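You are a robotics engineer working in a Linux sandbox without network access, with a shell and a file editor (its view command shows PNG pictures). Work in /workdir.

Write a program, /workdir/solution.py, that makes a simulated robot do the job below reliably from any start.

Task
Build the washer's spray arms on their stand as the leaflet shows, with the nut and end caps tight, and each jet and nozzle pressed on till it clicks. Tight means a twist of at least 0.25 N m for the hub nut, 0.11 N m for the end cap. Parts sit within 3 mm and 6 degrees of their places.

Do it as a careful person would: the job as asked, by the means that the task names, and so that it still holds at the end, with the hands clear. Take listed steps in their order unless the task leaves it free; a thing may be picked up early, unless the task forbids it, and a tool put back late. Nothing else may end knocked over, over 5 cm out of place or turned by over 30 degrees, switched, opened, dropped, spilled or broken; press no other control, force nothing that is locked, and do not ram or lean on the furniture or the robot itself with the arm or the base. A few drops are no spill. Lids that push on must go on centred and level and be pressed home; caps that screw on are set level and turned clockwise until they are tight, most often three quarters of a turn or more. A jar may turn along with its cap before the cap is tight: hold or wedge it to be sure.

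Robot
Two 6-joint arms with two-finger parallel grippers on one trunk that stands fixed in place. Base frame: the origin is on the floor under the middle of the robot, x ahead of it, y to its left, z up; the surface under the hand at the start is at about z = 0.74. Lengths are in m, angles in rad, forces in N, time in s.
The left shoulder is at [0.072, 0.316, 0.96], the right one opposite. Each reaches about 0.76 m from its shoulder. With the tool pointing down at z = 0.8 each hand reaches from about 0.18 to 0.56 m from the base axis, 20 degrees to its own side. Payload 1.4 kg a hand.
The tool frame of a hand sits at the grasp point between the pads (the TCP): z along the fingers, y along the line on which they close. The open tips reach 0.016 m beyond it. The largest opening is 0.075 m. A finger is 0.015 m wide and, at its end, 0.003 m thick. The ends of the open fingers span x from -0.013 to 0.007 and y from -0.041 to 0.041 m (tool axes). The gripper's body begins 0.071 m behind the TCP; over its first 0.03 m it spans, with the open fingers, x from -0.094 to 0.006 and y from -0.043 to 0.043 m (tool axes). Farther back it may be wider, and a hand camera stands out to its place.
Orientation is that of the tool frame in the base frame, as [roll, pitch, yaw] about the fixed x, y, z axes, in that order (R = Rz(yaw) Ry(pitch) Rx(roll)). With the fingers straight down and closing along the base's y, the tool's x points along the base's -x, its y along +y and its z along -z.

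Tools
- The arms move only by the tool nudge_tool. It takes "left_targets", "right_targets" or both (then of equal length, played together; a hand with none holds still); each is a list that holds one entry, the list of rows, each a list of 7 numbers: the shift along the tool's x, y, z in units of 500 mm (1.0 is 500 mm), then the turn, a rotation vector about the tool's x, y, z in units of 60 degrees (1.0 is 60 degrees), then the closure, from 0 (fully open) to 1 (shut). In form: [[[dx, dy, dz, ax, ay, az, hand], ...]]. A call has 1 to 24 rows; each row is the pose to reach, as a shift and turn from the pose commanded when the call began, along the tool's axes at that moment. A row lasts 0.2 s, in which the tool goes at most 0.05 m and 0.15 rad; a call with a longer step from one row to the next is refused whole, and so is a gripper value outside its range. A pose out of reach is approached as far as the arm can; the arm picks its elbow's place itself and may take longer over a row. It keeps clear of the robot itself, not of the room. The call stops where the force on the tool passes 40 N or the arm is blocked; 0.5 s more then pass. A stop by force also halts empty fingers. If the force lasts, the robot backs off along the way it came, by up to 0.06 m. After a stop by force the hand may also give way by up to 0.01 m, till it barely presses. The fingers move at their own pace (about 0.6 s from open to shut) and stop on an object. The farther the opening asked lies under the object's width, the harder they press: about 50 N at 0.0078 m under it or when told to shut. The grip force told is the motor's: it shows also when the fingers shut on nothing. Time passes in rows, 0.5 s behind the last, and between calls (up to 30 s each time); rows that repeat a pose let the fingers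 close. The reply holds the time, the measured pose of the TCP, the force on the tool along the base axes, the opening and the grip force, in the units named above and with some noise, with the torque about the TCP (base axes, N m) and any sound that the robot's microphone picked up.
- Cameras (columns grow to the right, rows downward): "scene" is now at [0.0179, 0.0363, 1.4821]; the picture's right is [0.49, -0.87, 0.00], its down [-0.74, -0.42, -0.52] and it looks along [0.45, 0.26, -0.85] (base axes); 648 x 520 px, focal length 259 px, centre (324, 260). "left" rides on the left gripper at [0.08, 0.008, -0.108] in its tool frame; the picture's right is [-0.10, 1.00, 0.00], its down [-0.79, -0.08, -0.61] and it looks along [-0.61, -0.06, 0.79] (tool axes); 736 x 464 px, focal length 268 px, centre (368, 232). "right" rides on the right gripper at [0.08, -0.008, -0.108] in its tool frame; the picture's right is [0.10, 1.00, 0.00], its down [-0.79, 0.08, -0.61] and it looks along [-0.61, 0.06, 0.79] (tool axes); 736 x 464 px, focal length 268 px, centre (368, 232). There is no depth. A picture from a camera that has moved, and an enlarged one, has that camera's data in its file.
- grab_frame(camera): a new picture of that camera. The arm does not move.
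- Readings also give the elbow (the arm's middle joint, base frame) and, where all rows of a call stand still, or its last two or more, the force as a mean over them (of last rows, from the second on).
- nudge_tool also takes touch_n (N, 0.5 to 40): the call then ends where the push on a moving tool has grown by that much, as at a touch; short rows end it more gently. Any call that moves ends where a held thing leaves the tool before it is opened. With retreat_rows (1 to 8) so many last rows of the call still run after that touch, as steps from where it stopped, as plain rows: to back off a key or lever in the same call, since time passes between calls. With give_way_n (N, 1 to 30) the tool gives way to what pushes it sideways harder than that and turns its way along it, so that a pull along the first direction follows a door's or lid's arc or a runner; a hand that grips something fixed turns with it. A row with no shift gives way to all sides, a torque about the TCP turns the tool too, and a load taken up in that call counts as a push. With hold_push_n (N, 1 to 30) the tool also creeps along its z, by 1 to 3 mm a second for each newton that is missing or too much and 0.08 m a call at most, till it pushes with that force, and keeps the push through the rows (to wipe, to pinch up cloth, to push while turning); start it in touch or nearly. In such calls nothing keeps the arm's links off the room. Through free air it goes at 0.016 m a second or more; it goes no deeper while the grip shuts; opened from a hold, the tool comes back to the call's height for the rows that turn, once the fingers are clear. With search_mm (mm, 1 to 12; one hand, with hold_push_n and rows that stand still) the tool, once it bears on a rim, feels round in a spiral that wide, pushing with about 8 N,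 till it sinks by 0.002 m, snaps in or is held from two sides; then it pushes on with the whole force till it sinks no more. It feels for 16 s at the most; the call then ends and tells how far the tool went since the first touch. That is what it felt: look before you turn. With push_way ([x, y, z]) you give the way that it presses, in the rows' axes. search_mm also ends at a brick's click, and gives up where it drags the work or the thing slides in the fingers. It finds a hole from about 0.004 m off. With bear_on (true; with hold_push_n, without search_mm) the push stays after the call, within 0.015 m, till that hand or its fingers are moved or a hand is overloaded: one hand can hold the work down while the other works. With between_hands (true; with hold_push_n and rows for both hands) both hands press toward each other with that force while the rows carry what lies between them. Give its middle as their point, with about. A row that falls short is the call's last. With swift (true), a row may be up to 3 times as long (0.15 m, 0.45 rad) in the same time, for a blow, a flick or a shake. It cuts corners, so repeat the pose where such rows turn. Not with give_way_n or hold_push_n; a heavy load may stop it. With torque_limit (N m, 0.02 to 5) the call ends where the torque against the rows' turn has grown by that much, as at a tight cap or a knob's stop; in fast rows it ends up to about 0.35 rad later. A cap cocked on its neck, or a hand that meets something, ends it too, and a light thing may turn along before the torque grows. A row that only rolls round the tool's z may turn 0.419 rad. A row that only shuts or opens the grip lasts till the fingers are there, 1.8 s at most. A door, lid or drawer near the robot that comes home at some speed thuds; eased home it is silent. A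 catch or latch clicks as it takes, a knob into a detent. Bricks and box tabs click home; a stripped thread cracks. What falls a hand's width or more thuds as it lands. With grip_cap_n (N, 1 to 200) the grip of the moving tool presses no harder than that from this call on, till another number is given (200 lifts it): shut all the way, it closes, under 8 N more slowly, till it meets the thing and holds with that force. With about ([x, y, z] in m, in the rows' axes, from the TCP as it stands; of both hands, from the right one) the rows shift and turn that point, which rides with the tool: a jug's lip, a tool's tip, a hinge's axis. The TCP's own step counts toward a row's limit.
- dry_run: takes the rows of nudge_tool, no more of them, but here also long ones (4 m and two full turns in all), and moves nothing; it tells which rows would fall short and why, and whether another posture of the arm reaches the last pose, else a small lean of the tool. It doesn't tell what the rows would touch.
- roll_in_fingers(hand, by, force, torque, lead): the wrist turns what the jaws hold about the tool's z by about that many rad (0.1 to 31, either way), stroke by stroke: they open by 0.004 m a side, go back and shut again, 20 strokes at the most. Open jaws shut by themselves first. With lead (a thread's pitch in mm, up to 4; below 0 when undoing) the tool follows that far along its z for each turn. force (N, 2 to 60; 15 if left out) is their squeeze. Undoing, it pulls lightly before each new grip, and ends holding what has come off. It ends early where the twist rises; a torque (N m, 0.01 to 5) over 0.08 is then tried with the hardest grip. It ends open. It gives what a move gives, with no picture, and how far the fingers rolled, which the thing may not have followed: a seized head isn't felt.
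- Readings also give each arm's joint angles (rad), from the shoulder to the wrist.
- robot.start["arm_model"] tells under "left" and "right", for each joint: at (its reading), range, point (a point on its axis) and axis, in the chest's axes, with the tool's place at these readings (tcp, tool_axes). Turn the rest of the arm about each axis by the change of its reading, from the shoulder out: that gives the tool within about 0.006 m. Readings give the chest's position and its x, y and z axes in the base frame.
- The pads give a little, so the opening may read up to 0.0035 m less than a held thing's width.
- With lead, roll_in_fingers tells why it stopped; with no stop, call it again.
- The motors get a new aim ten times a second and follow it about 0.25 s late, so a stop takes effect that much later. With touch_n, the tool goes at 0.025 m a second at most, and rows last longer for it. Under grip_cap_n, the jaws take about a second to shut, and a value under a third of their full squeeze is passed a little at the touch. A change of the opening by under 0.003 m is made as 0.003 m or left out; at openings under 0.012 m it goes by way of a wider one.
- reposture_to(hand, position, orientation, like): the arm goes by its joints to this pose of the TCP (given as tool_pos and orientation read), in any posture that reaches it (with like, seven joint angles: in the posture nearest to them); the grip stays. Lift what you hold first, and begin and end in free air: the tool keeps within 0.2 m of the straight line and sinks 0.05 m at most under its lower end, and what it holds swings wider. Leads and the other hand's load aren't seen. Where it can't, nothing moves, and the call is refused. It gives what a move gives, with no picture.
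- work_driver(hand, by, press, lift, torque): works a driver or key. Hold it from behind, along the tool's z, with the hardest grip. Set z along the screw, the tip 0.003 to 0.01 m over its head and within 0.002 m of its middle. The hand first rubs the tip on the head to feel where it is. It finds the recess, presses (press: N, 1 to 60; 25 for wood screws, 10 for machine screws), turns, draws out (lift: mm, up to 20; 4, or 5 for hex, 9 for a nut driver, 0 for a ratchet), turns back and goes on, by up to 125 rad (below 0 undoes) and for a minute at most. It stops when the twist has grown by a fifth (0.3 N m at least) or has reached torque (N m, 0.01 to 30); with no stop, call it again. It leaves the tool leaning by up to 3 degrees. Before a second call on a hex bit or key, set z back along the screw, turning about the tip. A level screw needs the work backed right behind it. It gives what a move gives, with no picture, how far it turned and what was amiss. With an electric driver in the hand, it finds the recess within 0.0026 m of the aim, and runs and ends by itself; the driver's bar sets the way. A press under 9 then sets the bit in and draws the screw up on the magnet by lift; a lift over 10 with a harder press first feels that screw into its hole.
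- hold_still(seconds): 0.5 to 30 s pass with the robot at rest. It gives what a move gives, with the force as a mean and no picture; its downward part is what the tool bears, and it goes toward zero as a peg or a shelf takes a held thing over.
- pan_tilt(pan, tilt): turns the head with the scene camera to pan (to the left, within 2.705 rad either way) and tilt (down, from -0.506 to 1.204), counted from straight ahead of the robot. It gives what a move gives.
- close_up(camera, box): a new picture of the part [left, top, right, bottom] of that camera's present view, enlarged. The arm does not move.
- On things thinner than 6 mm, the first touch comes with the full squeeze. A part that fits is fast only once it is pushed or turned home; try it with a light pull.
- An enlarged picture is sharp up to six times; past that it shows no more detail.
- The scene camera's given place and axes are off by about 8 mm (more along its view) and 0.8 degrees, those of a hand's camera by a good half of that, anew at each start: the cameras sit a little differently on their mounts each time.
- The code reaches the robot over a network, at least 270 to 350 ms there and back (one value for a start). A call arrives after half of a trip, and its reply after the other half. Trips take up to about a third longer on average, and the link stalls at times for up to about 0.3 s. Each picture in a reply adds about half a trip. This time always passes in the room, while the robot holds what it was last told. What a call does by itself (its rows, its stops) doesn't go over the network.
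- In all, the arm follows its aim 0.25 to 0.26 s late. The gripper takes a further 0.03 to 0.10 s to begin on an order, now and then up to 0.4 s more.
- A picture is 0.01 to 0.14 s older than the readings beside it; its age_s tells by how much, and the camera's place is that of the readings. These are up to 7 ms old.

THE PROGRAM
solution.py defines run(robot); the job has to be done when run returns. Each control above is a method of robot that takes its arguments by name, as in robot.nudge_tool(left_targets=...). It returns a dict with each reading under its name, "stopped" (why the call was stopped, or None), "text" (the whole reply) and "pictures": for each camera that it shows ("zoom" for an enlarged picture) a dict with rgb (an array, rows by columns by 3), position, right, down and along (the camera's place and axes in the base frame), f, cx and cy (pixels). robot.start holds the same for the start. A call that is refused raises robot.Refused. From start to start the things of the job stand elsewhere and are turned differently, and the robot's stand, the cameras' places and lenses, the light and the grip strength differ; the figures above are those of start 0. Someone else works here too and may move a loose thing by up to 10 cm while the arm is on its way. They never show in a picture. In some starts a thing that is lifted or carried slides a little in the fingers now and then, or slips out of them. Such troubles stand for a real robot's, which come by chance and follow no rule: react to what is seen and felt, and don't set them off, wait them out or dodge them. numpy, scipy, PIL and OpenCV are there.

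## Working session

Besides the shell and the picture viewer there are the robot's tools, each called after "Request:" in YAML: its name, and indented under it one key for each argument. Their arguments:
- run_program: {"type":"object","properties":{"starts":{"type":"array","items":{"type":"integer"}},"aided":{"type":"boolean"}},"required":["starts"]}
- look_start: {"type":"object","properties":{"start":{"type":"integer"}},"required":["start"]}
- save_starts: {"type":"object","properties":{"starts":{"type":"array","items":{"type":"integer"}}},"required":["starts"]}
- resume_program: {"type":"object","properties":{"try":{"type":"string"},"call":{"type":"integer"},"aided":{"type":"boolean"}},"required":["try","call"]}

Start 0 reads:
time_s: 0.0
left_tool_pos: [0.1854, 0.5223, 1.0212]
left_orientation: [3.136, -0.01, -3.131]
left_force: [-0.4, -0.3, -0.3]
left_torque: [0.01, -0.02, 0.01]
left_grip_width: 0.0749
left_finger_force: 0.1
left_joint angles: [-0.915, 0.042, 0.0, 1.621, 1.48, 1.581, -0.904]
left_elbow: [0.0789, 0.324, 1.224]
right_tool_pos: [0.3991, -0.3057, 0.884]
right_orientation: [-3.126, 0.014, -3.135]
right_force: [-0.2, 0.1, 1.6]
right_torque: [-0.01, -0.01, 0.01]
right_grip_width: 0.0749
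right_finger_force: 0.0
right_joint angles: [-0.007, 0.463, 0.0, 1.635, 1.03, 1.587, -0.014]
right_elbow: [0.198, -0.3011, 1.1958]
chest position: [0.0002, -0.0, 0.9603]
chest axes: [[1.0, 0.0, 0.0], [0.0, 1.0, 0.0], [0.0, 0.0, 1.0]]
head pan, tilt: [0.517, 1.025]
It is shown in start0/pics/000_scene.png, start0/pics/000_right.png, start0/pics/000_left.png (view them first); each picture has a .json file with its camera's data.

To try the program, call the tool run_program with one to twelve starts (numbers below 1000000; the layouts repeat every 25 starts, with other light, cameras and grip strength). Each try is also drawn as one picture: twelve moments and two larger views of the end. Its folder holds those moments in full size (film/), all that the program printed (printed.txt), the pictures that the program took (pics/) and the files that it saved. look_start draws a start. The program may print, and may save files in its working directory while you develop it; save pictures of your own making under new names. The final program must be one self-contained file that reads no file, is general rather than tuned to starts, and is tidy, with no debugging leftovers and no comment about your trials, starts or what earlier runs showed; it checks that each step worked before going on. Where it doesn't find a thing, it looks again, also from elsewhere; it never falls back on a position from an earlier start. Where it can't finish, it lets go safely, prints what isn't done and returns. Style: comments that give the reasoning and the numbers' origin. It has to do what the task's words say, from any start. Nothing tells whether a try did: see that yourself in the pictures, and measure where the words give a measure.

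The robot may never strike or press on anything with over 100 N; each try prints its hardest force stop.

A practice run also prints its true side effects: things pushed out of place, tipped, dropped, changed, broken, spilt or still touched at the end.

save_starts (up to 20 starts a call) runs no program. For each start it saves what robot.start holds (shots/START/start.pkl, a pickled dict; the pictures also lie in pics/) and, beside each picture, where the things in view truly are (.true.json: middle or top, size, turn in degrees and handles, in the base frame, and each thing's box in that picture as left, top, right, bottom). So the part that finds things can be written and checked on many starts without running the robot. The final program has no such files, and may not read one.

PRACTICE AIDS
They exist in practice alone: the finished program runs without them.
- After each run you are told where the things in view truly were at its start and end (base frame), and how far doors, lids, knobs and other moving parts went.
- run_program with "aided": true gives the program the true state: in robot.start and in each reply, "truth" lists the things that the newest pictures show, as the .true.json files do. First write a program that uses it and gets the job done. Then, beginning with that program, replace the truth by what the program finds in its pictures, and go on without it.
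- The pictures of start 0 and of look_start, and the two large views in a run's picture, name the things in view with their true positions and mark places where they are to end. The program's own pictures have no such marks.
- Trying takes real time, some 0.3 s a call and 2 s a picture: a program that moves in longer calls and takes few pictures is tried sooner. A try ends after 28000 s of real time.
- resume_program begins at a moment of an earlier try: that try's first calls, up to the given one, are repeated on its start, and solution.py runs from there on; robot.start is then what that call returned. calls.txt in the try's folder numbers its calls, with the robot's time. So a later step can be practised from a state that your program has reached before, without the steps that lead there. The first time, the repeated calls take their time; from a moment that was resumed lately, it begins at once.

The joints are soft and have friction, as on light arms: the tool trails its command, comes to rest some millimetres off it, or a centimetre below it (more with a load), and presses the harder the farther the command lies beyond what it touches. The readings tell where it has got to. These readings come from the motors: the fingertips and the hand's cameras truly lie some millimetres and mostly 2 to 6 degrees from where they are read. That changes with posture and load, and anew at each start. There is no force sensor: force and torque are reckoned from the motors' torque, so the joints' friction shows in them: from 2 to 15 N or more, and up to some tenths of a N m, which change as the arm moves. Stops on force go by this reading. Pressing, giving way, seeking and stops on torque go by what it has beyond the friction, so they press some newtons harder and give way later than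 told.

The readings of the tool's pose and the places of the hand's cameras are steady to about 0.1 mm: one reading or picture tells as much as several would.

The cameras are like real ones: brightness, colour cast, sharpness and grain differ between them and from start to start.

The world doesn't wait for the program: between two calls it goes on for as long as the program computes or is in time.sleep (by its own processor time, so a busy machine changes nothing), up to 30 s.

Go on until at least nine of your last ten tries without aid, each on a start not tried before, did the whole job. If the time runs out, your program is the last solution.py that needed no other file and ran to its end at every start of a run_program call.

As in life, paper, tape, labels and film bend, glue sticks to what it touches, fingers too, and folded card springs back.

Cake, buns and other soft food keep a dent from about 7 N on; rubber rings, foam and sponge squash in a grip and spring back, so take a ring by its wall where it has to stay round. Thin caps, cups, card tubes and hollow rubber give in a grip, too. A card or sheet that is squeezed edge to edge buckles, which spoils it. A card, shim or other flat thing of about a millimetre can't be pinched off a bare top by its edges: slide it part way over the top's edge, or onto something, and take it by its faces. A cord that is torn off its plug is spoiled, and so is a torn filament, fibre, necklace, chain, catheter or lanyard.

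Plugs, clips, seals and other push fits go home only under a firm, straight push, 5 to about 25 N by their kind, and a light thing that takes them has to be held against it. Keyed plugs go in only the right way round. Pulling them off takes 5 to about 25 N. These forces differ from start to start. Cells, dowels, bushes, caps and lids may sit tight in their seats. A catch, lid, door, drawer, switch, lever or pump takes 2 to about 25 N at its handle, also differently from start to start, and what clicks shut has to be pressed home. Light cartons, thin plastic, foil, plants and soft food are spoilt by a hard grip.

```bash
cd /workdir; ls -laR . | head -50; cat start0/pics/*.json; nproc; free -g
```

```text
.:
total 16
drwxr-xr-x  4 agent agent 4096 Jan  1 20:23 .
drwxr-xr-x 22 root  root  4096 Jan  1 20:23 ..
drwxr-xr-x  2 agent agent 4096 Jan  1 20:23 pics
drwxr-xr-x  3 agent agent 4096 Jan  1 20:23 start0

./pics:
total 8
drwxr-xr-x 2 agent agent 4096 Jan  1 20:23 .
drwxr-xr-x 4 agent agent 4096 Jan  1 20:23 ..

./start0:
total 12
drwxr-xr-x 3 agent agent 4096 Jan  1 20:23 .
drwxr-xr-x 4 agent agent 4096 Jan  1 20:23 ..
drwxr-xr-x 2 agent agent 4096 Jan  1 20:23 pics

./start0/pics:
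total 1532
drwxr-xr-x 2 agent agent   4096 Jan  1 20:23 .
drwxr-xr-x 3 agent agent   4096 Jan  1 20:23 ..
-rw-r--r-- 1 agent agent    197 Jan  1  1970 000_left.json
-rw-r--r-- 1 agent agent 505200 Jan  1  1970 000_left.png
-rw-r--r-- 1 agent agent    198 Jan  1  1970 000_right.json
-rw-r--r-- 1 agent agent 434092 Jan  1  1970 000_right.png
-rw-r--r-- 1 agent agent    196 Jan  1  1970 000_scene.json
-rw-r--r-- 1 agent agent 603113 Jan  1  1970 000_scene.png
{"position": [0.1082, 0.5287, 1.13], "right": [0.0862, 0.9963, 0.0048], "down": [0.7937, -0.0716, 0.6042], "along": [0.6023, -0.0483, -0.7969], "f": 267.6, "cx": 368.0, "cy": 232.0, "age_s": 0.052}{"position": [0.3182, -0.3128, 0.9897], "right": [-0.1043, 0.9944, -0.0167], "down": [0.7776, 0.092, 0.622], "along": [0.6201, 0.0519, -0.7829], "f": 267.6, "cx": 368.0, "cy": 232.0, "age_s": 0.027}{"position": [0.0179, 0.0363, 1.4821], "right": [0.494, -0.8695, 0.0], "down": [-0.7432, -0.4222, -0.519], "along": [0.4513, 0.2564, -0.8548], "f": 258.8, "cx": 324.0, "cy": 260.0, "age_s": 0.026}2
               total        used        free      shared  buff/cache   available
Mem:               3           0           3           0           0           3
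Swap:              0           0           0
```

View /workdir/start0/pics/000_scene.png

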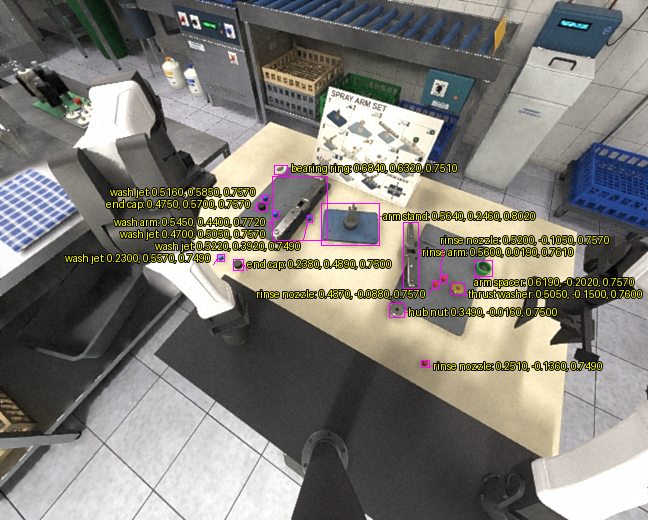

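View /workdir/start0/pics/000_right.png

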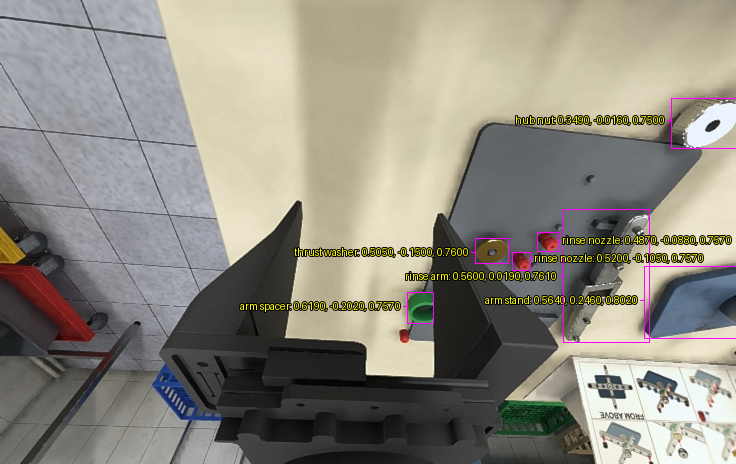

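View /workdir/start0/pics/000_left.png

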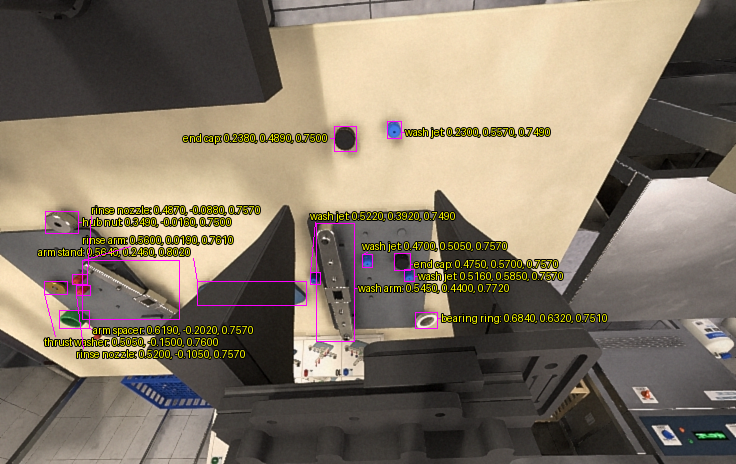

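Request:
save_starts:
  starts: [0,1,2,3,4,5,6,7,8,9,10,11,12,13,14,15,16,17,18,19]

```text
shots/0: start.pkl, pics/000_scene.true.json, pics/000_right.true.json, pics/000_left.true.json
shots/1: start.pkl, pics/000_scene.true.json, pics/000_right.true.json, pics/000_left.true.json
shots/2: start.pkl, pics/000_scene.true.json, pics/000_right.true.json, pics/000_left.true.json
shots/3: start.pkl, pics/000_scene.true.json, pics/000_right.true.json, pics/000_left.true.json
shots/4: start.pkl, pics/000_scene.true.json, pics/000_right.true.json, pics/000_left.true.json
shots/5: start.pkl, pics/000_scene.true.json, pics/000_right.true.json, pics/000_left.true.json
shots/6: start.pkl, pics/000_scene.true.json, pics/000_right.true.json, pics/000_left.true.json
shots/7: start.pkl, pics/000_scene.true.json, pics/000_right.true.json, pics/000_left.true.json
shots/8: start.pkl, pics/000_scene.true.json, pics/000_right.true.json, pics/000_left.true.json
shots/9: start.pkl, pics/000_scene.true.json, pics/000_right.true.json, pics/000_left.true.json
shots/10: start.pkl, pics/000_scene.true.json, pics/000_right.true.json, pics/000_left.true.json
shots/11: start.pkl, pics/000_scene.true.json, pics/000_right.true.json, pics/000_left.true.json
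shots/12: start.pkl, pics/000_scene.true.json, pics/000_right.true.json, pics/000_left.true.json
shots/13: start.pkl, pics/000_scene.true.json, pics/000_right.true.json, pics/000_left.true.json
shots/14: start.pkl, pics/000_scene.true.json, pics/000_right.true.json, pics/000_left.true.json
shots/15: start.pkl, pics/000_scene.true.json, pics/000_right.true.json, pics/000_left.true.json
shots/16: start.pkl, pics/000_scene.true.json, pics/000_right.true.json, pics/000_left.true.json
shots/17: start.pkl, pics/000_scene.true.json, pics/000_right.true.json, pics/000_left.true.json
shots/18: start.pkl, pics/000_scene.true.json, pics/000_right.true.json, pics/000_left.true.json
shots/19: start.pkl, pics/000_scene.true.json, pics/000_right.true.json, pics/000_left.true.json
```

```bash
cd /workdir; cat > solution.py <<'E'
import numpy as np, pickle
from PIL import Image
def run(robot):
    s=robot.start
    for k,v in s.items():
        if k not in('pictures',): print(k,repr(v)[:3000])
    print([m for m in dir(robot) if not m.startswith('_')])
    r=robot.close_up(camera='scene',box=[305,80,455,210])
    print(r['text'])
    print({k:(v.shape if k=='rgb' else v) for k,v in r['pictures']['zoom'].items()})
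    r=robot.close_up(camera='scene',box=[320,85,400,150])
    r=robot.close_up(camera='scene',box=[370,100,450,165])
    r=robot.close_up(camera='scene',box=[310,125,390,190])
    r=robot.close_up(camera='scene',box=[360,145,440,210])
    r=robot.close_up(camera='scene',box=[310,190,400,255])
    r=robot.close_up(camera='scene',box=[240,160,345,250])
    r=robot.close_up(camera='scene',box=[385,215,505,330])
E
```

```text
(no output)
```

Request:
run_program:
  starts: [0]
  aided: true

```text
start 0: the program ran to its end; ended at 4 s after 8 calls; force stops 0; side effects: none; picture: runs/002_start0/film.png
truly, at the start (base frame, m): arm stand middle [0.564, 0.246, 0.802], turned -66.0 degrees; bearing ring middle [0.684, 0.632, 0.751], turned 154.0 degrees; wash arm middle [0.545, 0.44, 0.772], turned 0.0 degrees; arm spacer middle [0.619, -0.202, 0.757], turned -57.0 degrees; rinse arm middle [0.56, 0.019, 0.761], turned -160.0 degrees; thrust washer middle [0.505, -0.15, 0.76], turned -90.0 degrees; hub nut middle [0.349, -0.016, 0.75], turned -38.0 degrees; end cap middle [0.238, 0.489, 0.75], turned 28.0 degrees; end cap middle [0.475, 0.57, 0.757], turned -90.0 degrees; wash jet middle [0.23, 0.557, 0.749], turned -111.0 degrees; wash jet middle [0.47, 0.505, 0.757], turned -90.0 degrees; wash jet middle [0.522, 0.392, 0.749], turned -176.0 degrees; wash jet middle [0.516, 0.585, 0.757], turned 127.0 degrees; rinse nozzle middle [0.251, -0.136, 0.749], turned 10.0 degrees; rinse nozzle middle [0.487, -0.088, 0.757], turned 125.0 degrees; rinse nozzle middle [0.52, -0.105, 0.757], turned -124.0 degrees
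truly, at the end (base frame, m): arm stand middle [0.564, 0.246, 0.802], turned -66.0 degrees; bearing ring middle [0.684, 0.632, 0.751], turned 154.0 degrees; wash arm middle [0.545, 0.44, 0.772], turned 0.0 degrees; arm spacer middle [0.619, -0.202, 0.757], turned -57.0 degrees; rinse arm middle [0.56, 0.019, 0.761], turned -160.0 degrees; thrust washer middle [0.505, -0.15, 0.76], turned -90.0 degrees; hub nut middle [0.349, -0.016, 0.75], turned -38.0 degrees; end cap middle [0.238, 0.489, 0.75], turned 28.0 degrees; end cap middle [0.475, 0.57, 0.757], turned -90.0 degrees; wash jet middle [0.23, 0.557, 0.749], turned -111.0 degrees; wash jet middle [0.47, 0.505, 0.757], turned -90.0 degrees; wash jet middle [0.522, 0.392, 0.749], turned -176.0 degrees; wash jet middle [0.516, 0.585, 0.757], turned 127.0 degrees; rinse nozzle middle [0.251, -0.136, 0.749], turned 10.0 degrees; rinse nozzle middle [0.487, -0.088, 0.757], turned 125.0 degrees; rinse nozzle middle [0.52, -0.105, 0.757], turned -124.0 degrees
': -176.0, 'tilt': 0, 'foot_top_z': [0.74, 0.758]}, {'name': 'wash jet', 'centre': [0.516, 0.585, 0.757], 'size': [0.019, 0.019, 0.018], 'yaw': 127.0, 'tilt': 0, 'foot_top_z': [0.748, 0.766]}, {'name': 'rinse nozzle', 'centre': [0.251, -0.136, 0.749], 'size': [0.015, 0.015, 0.018], 'yaw': 10.0, 'tilt': 0, 'foot_top_z': [0.74, 0.758]}, {'name': 'rinse nozzle', 'centre': [0.487, -0.088, 0.757], 'size': [0.015, 0.015, 0.018], 'yaw': 125.0, 'tilt': 0, 'foot_top_z': [0.748, 0.766]}, {'name': 'rinse nozzle', 'centre': [0.52, -0.105, 0.757], 'size': [0.015, 0.015, 0.018], 'yaw': -124.0, 'tilt': 0, 'foot_top_z': [0.748, 0.766]}]
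arm_model {'left': {'at': [-0.91508, 0.04119, 0.00017, 1.62159, 1.48039, 1.58179, -0.90373], 'range': [[-2.58309, 3.01942], [-1.53589, 2.05949], [0.0, 0.0], [0.03491, 3.05433], [-1.53589, 1.53589], [0.03491, 3.10669], [-2.05949, 2.05949]], 'point': [[0.06, 0.3, -0.0409], [0.0722, 0.3158, 0.0], [0.0722, 0.3158, 0.0], [0.0789, 0.3245, 0.2638], [0.231, 0.5222, 0.301], [0.255, 0.5534, 0.2269], [0.2305, 0.5223, 0.1917]], 'axis': [[0.0, 0.0, -1.0], [-0.7926, 0.6097, 0.0], [0.0, 0.0, 0.0], [-0.7926, 0.6097, 0.0], [-0.7926, 0.6097, 0.0], [0.6097, 0.7926, -0.0017], [0.0098, -0.0054, 0.9999]], 'slides': [False, False, False, False, False, False, False], 'tcp': [0.1853, 0.5225, 0.0611], 'tool_axes': [[-0.9999, -0.0113, 0.0097], [-0.0112, 0.9999, 0.0055], [-0.0098, 0.0054, -0.9999]]}, 'right': {'at': [-0.00716, 0.46234, 0.0, 1.63555, 1.02974, 1.58598, -0.01414], 'range': [[-2.58309, 3.01942], [-1.53589, 2.05949], [0.0, 0.0], [0.03491, 3.05433], [-1.53589, 1.53589], [0.03491, 3.10669], [-2.05949, 2.05949]], 'point': [[0.06, -0.3, -0.0409], [0.08, -0.3001, 0.0], [0.08, -0.3001, 0.0], [0.1978, -0.301, 0.2363], [0.4397, -0.3027, 0.1649], [0.4802, -0.303, 0.0914], [0.4412, -0.3033, 0.0556]], 'axis': [[0.0, 0.0, 1.0], [0.0072, 1.0, 0.0], [0.0, 0.0, 0.0], [0.0072, 1.0, 0.0], [0.0072, 1.0, 0.0], [-0.9999, 0.0072, -0.014], [0.0138, -0.0152, -0.9998]], 'slides': [False, False, False, False, False, False, False], 'tcp': [0.399, -0.3056, -0.076], 'tool_axes': [[-0.9999, -0.0069, -0.0137], [-0.0067, 0.9999, -0.0153], [0.0138, -0.0152, -0.9998]]}}
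['Refused', 'start']
4.00 times; it has an f, cx and cy of its own
{'position': array([0.0179, 0.0363, 1.4821]), 'right': array([ 0.494 , -0.8695,  0.    ]), 'down': array([-0.7432, -0.4222, -0.519 ]), 'along': array([ 0.4513,  0.2564, -0.8548]), 'f': 1035.1, 'cx': 100.0, 'cy': 720.0, 'age_s': 0.05, 'rgb': (520, 648, 3)}
```

```bash
cd /workdir; ls -R runs/002_start0; cat runs/002_start0/printed.txt | cut -c1-3500; cat runs/002_start0/calls.txt; cat shots/0/pics/000_scene.true.json
```

```text
runs/002_start0:
calls.txt
film
film.png
pics
printed.txt
solution.py

runs/002_start0/film:
00_0s.png
01_0s.png
02_0s.png
03_0s.png
04_0s.png
05_0s.png
06_4s.png
07_4s.png
08_4s.png
09_4s.png
10_4s.png
11_4s.png

runs/002_start0/pics:
000_left.json
000_left.png
000_right.json
000_right.png
000_scene.json
000_scene.png
001_zoom.json
001_zoom.png
002_zoom.json
002_zoom.png
003_zoom.json
003_zoom.png
004_zoom.json
004_zoom.png
005_zoom.json
005_zoom.png
006_zoom.json
006_zoom.png
007_zoom.json
007_zoom.png
008_zoom.json
008_zoom.png
stopped None
text 'time_s: 0.0\nleft_tool_pos: [0.1854, 0.5223, 1.0212]\nleft_orientation: [3.136, -0.01, -3.131]\nleft_force: [-0.4, -0.3, -0.3]\nleft_torque: [0.01, -0.02, 0.01]\nleft_grip_width: 0.0749\nleft_finger_force: 0.1\nleft_joint angles: [-0.915, 0.042, 0.0, 1.621, 1.48, 1.581, -0.904]\nleft_elbow: [0.0789, 0.324, 1.224]\nright_tool_pos: [0.3991, -0.3057, 0.884]\nright_orientation: [-3.126, 0.014, -3.135]\nright_force: [-0.2, 0.1, 1.6]\nright_torque: [-0.01, -0.01, 0.01]\nright_grip_width: 0.0749\nright_finger_force: 0.0\nright_joint angles: [-0.007, 0.463, 0.0, 1.635, 1.03, 1.587, -0.014]\nright_elbow: [0.198, -0.3011, 1.1958]\nchest position: [0.0002, -0.0, 0.9603]\nchest axes: [[1.0, 0.0, 0.0], [0.0, 1.0, 0.0], [0.0, 0.0, 1.0]]\nhead pan,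 tilt: [0.517, 1.025]'
time_s 0.0
left_tool_pos [0.1854, 0.5223, 1.0212]
left_orientation [3.136, -0.01, -3.131]
left_force [-0.4, -0.3, -0.3]
left_torque [0.01, -0.02, 0.01]
left_grip_width 0.0749
left_finger_force 0.1
left_joint angles [-0.915, 0.042, 0.0, 1.621, 1.48, 1.581, -0.904]
left_elbow [0.0789, 0.324, 1.224]
right_tool_pos [0.3991, -0.3057, 0.884]
right_orientation [-3.126, 0.014, -3.135]
right_force [-0.2, 0.1, 1.6]
right_torque [-0.01, -0.01, 0.01]
right_grip_width 0.0749
right_finger_force 0.0
right_joint angles [-0.007, 0.463, 0.0, 1.635, 1.03, 1.587, -0.014]
right_elbow [0.198, -0.3011, 1.1958]
chest position [0.0002, -0.0, 0.9603]
chest axes [[1.0, 0.0, 0.0], [0.0, 1.0, 0.0], [0.0, 0.0, 1.0]]
head pan, tilt [0.517, 1.025]
truth [{'name': 'arm stand', 'centre': [0.564, 0.246, 0.802], 'size': [0.2, 0.14, 0.123], 'yaw': -66.0, 'tilt': 0, 'foot_top_z': [0.74, 0.863]}, {'name': 'bearing ring', 'centre': [0.684, 0.632, 0.751], 'size': [0.052, 0.052, 0.009], 'yaw': 154.0, 'tilt': 14, 'foot_top_z': [0.738, 0.764]}, {'name': 'wash arm', 'centre': [0.545, 0.44, 0.772], 'size': [0.34, 0.048, 0.03], 'yaw': 0.0, 'tilt': 0, 'foot_top_z': [0.757, 0.787]}, {'name': 'arm spacer', 'centre': [0.619, -0.202, 0.757], 'size': [0.046, 0.046, 0.019], 'yaw': -57.0, 'tilt': 0, 'foot_top_z': [0.748, 0.767]}, {'name': 'rinse arm', 'centre': [0.56, 0.019, 0.761], 'size': [0.27, 0.044, 0.022], 'yaw': -160.0, 'tilt': 4, 'foot_top_z': [0.74, 0.782]}, {'name': 'thrust washer', 'centre': [0.505, -0.15, 0.76], 'size': [0.036, 0.036, 0.004], 'yaw': -90.0, 'tilt': 0, 'foot_top_z': [0.758, 0.762]}, {'name': 'hub nut', 'centre': [0.349, -0.016, 0.75], 'size': [0.038, 0.038, 0.02], 'yaw': -38.0, 'tilt': 0, 'foot_top_z': [0.74, 0.76]}, {'name': 'end cap', 'centre': [0.238, 0.489, 0.75], 'size':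 [0.028, 0.028, 0.019], 'yaw': 28.0, 'tilt': 0, 'foot_top_z': [0.74, 0.759]}, {'name': 'end cap', 'centre': [0.475, 0.57, 0.757], 'size': [0.028, 0.028, 0.019], 'yaw': -90.0, 'tilt': 0, 'foot_top_z': [0.748, 0.767]}, {'name': 'wash jet', 'centre': [0.23, 0.557, 0.749], 'size': [0.019, 0.019, 0.018], 'yaw': -111.0, 'tilt': 0, 'foot_top_z': [0.74, 0.758]}, {'name': 'wash jet', 'centre': [0.47, 0.505, 0.757], 'size': [0.019, 0.019, 0.018], 'yaw': -90.0, 'tilt': 0, 'foot_top_z': [0.748, 0.766]}, {'name': 'wash jet', 'centre': [0.522, 0.392, 0.749], 'size': [0.019, 0.019, 0.018], 'yaw': -176.0, 'tilt': 0, 'foot_top_z': [0.74, 0.758]}, {'name': 'wash jet', 'centre': [0.516, 0.585, 0.757], 'size': [0.019, 0.019, 0.018], 'yaw': 127.0, 'tilt': 0, 'foot_top_z': [0.748, 0.766]}, {'name': 'rinse nozzle', 'centre': [0.251, -0.136, 0.749], 'size': [0.015, 0.015, 0.018], 'yaw': 10.0, 'tilt': 0, 'foot_top_z': [0.74, 0.758]}, {'name': 'rinse nozzle', 'centre': [0.487, -0.088, 0.757], 'size': [0.015, 0.015, 0.018], 'yaw': 125.0, 'tilt': 0, 'foot_top_z': [0.748, 0.766]}, {'name': 'rinse nozzle', 'centre': [0.52, -0.105, 0.757], 'size': [0.015, 0.015, 0.018], 'yaw': -124.0, 'tilt': 0, 'foot_top_z': [0.748, 0.766]}]
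arm_model {'left': {'at': [-0.91508, 0.04119, 0.00017, 1.62159, 1.48039, 1.58179, -0.90373], 'range': [[-2.58309, 3.01942], [-1.53589, 2.05949], [0.0, 0.0], [0.03491, 3.05433], [-1.53589, 1.53589], [0.03491, 3.10669], [-2.05949, 2.05949]], 'point': [[0.06, 0.3, -0.0409], [0.0722, 0.3158, 0.0], [0.0722, 0.3158, 0.0], [0.0789, 0.3245, 0.2638], [0.231, 0.5222, 0.301], [0.255, 0.5534, 0.2269], [0.2305, 0.5223, 0.1917]], 'axis': [[0.0, 0.0, -1.0], [-0.7926, 0.6097, 0.0], [0.0, 0.0, 0.0], [-0.7926, 0.6097, 0.0], [-0.7926, 0.6097, 0.0], [0.6097, 0.7926, -0.0017], [0.0098, -0.0054, 0.9999]], 'slides': [False, False, False, False, False, False, False], 'tcp': [0.1853, 0.5225, 0.0611], 'tool_axes': [[-0.9999, -0.0113, 0.0097], [-0.0112, 0.9999, 0.0055], [-0.0098, 0.0054, -0.9999]]}, 'right': {'at': [-0.00716, 0.46234, 0.0, 1.63555, 1.02974, 1.58598, -0.01414], 'range': [[-2.58309, 3.01942], [-1.53589, 2.05949], [0.0, 0.0], [0.03491, 3.05433], [-1.53589, 1.53589], [0.03491, 3.10669], [-2.05949, 2.05949]], 'point': [[0.06, -0.3, -0.0409], [0.08, -0.3001, 0.0], [0.08, -0.3001, 0.0], [0.1978, -0.301, 0.2363], [0.4397, -0.3027, 0.1649], [0.4802, -0.303, 0.0914], [0.4412, -0.3033, 0.0556]], 'axis': [[0.0, 0.0, 1.0], [0.0072, 1.0, 0.0], [0.0, 0.0, 0.0], [0.0072, 1.0, 0.0], [0.0072, 1.0, 0.0], [-0.9999, 0.0072, -0.014], [0.0138, -0.0152, -0.9998]], 'slides': [False, False, False, False, False, False, False], 'tcp': [0.399, -0.3056, -0.076], 'tool_axes': [[-0.9999, -0.0069, -0.0137], [-0.0067, 0.9999, -0.0153], [0.0138, -0.0152, -0.9998]]}}
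['Refused', 'start']
4.00 times; it has an f, cx and cy of its own
{'position': array([0.0179, 0.0363, 1.4821]), 'right': array([ 0.494 , -0.8695,  0.    ]), 'down': array([-0.7432, -0.4222, -0.519 ]), 'along': array([ 0.4513,  0.2564, -0.8548]), 'f': 1035.1, 'cx': 100.0, 'cy': 720.0, 'age_s': 0.05, 'rgb': (520, 648, 3)}
1 0.2 s close_up
2 0.7 s close_up
3 1.2 s close_up
4 1.6 s close_up
5 2.1 s close_up
6 2.6 s close_up
7 3.1 s close_up
8 3.6 s close_up
{"time_s": 0.0, "things": [{"name": "arm stand", "centre": [0.564, 0.246, 0.802], "size": [0.2, 0.14, 0.123], "yaw": -66.0, "tilt": 0, "foot_top_z": [0.74, 0.863], "box": [321, 203, 379, 245]}, {"name": "bearing ring", "centre": [0.684, 0.632, 0.751], "size": [0.052, 0.052, 0.009], "yaw": 154.0, "tilt": 14, "foot_top_z": [0.738, 0.764], "box": [274, 165, 287, 174]}, {"name": "wash arm", "centre": [0.545, 0.44, 0.772], "size": [0.34, 0.048, 0.03], "yaw": 0.0, "tilt": 0, "foot_top_z": [0.757, 0.787], "box": [272, 176, 327, 240]}, {"name": "arm spacer", "centre": [0.619, -0.202, 0.757], "size": [0.046, 0.046, 0.019], "yaw": -57.0, "tilt": 0, "foot_top_z": [0.748, 0.767], "box": [474, 260, 492, 276]}, {"name": "rinse arm", "centre": [0.56, 0.019, 0.761], "size": [0.27, 0.044, 0.022], "yaw": -160.0, "tilt": 4, "foot_top_z": [0.74, 0.782], "box": [403, 222, 418, 288]}, {"name": "thrust washer", "centre": [0.505, -0.15, 0.76], "size": [0.036, 0.036, 0.004], "yaw": -90.0, "tilt": 0, "foot_top_z": [0.758, 0.762], "box": [451, 283, 464, 294]}, {"name": "hub nut", "centre": [0.349, -0.016, 0.75], "size": [0.038, 0.038, 0.02], "yaw": -38.0, "tilt": 0, "foot_top_z": [0.74, 0.76], "box": [389, 303, 404, 317]}, {"name": "end cap", "centre": [0.238, 0.489, 0.75], "size": [0.028, 0.028, 0.019], "yaw": 28.0, "tilt": 0, "foot_top_z": [0.74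, 0.759], "box": [233, 259, 243, 270]}, {"name": "end cap", "centre": [0.475, 0.57, 0.757], "size": [0.028, 0.028, 0.019], "yaw": -90.0, "tilt": 0, "foot_top_z": [0.748, 0.767], "box": [257, 202, 266, 211]}, {"name": "wash jet", "centre": [0.23, 0.557, 0.749], "size": [0.019, 0.019, 0.018], "yaw": -111.0, "tilt": 0, "foot_top_z": [0.74, 0.758], "box": [217, 254, 224, 261]}, {"name": "wash jet", "centre": [0.47, 0.505, 0.757], "size": [0.019, 0.019, 0.018], "yaw": -90.0, "tilt": 0, "foot_top_z": [0.748, 0.766], "box": [272, 211, 278, 218]}, {"name": "wash jet", "centre": [0.522, 0.392, 0.749], "size": [0.019, 0.019, 0.018], "yaw": -176.0, "tilt": 0, "foot_top_z": [0.74, 0.758], "box": [307, 215, 312, 222]}, {"name": "wash jet", "centre": [0.516, 0.585, 0.757], "size": [0.019, 0.019, 0.018], "yaw": 127.0, "tilt": 0, "foot_top_z": [0.748, 0.766], "box": [262, 195, 268, 202]}, {"name": "rinse nozzle", "centre": [0.251, -0.136, 0.749], "size": [0.015, 0.015, 0.018], "yaw": 10.0, "tilt": 0, "foot_top_z": [0.74, 0.758], "box": [421, 360, 429, 367]}, {"name": "rinse nozzle", "centre": [0.487, -0.088, 0.757], "size": [0.015, 0.015, 0.018], "yaw": 125.0, "tilt": 0, "foot_top_z": [0.748, 0.766], "box": [432, 281, 439, 288]}, {"name": "rinse nozzle", "centre": [0.52, -0.105, 0.757], "size": [0.015, 0.015, 0.018], "yaw": -124.0, "tilt": 0, "foot_top_z": [0.748, 0.766], "box": [440, 275, 447, 282]}]}
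```

View /workdir/runs/002_start0/film.png

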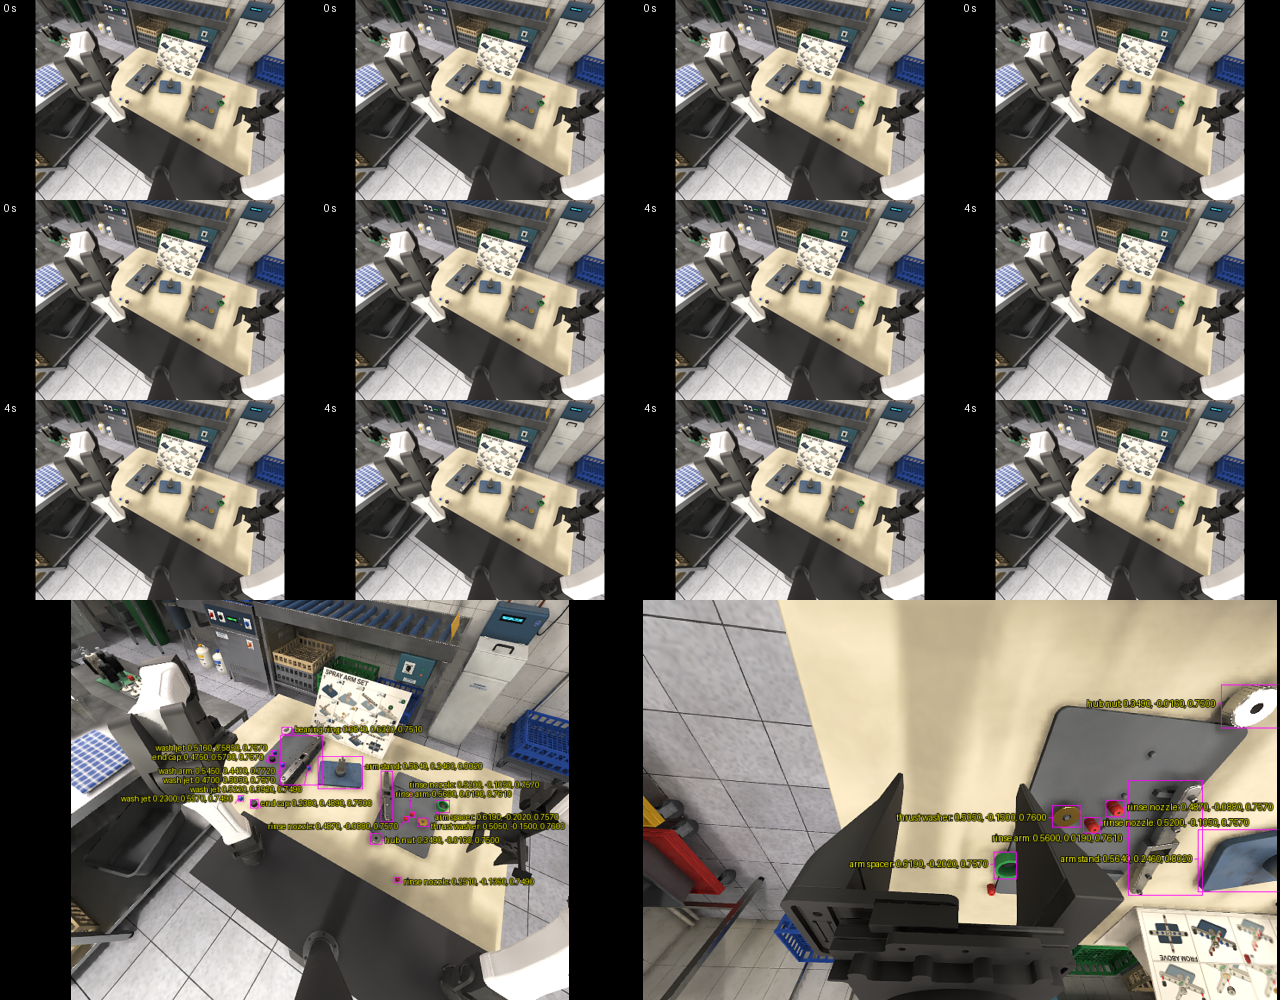

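View /workdir/runs/002_start0/pics/001_zoom.png

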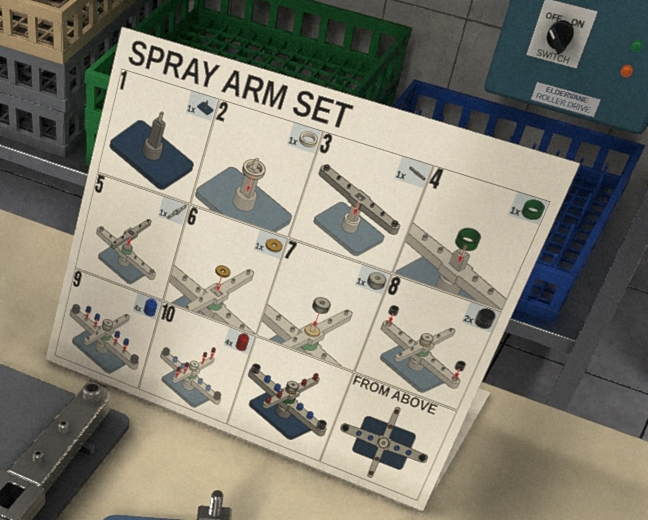

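```bash
cd /workdir; python -c "
from PIL import Image
ims=[Image.open(f'runs/002_start0/pics/00{i}_zoom.png') for i in (2,3,4,5)]
W=Image.new('RGB',(1296,1040))
for i,m in enumerate(ims): W.paste(m,((i%2)*648,(i//2)*520))
W.save('pics/a.png')
ims=[Image.open(f'runs/002_start0/pics/00{i}_zoom.png') for i in (6,7,8)]
W=Image.new('RGB',(1296,1040))
for i,m in enumerate(ims): W.paste(m,((i%2)*648,(i//2)*520))
W.save('pics/b.png')
"
```

```text
(no output)
```

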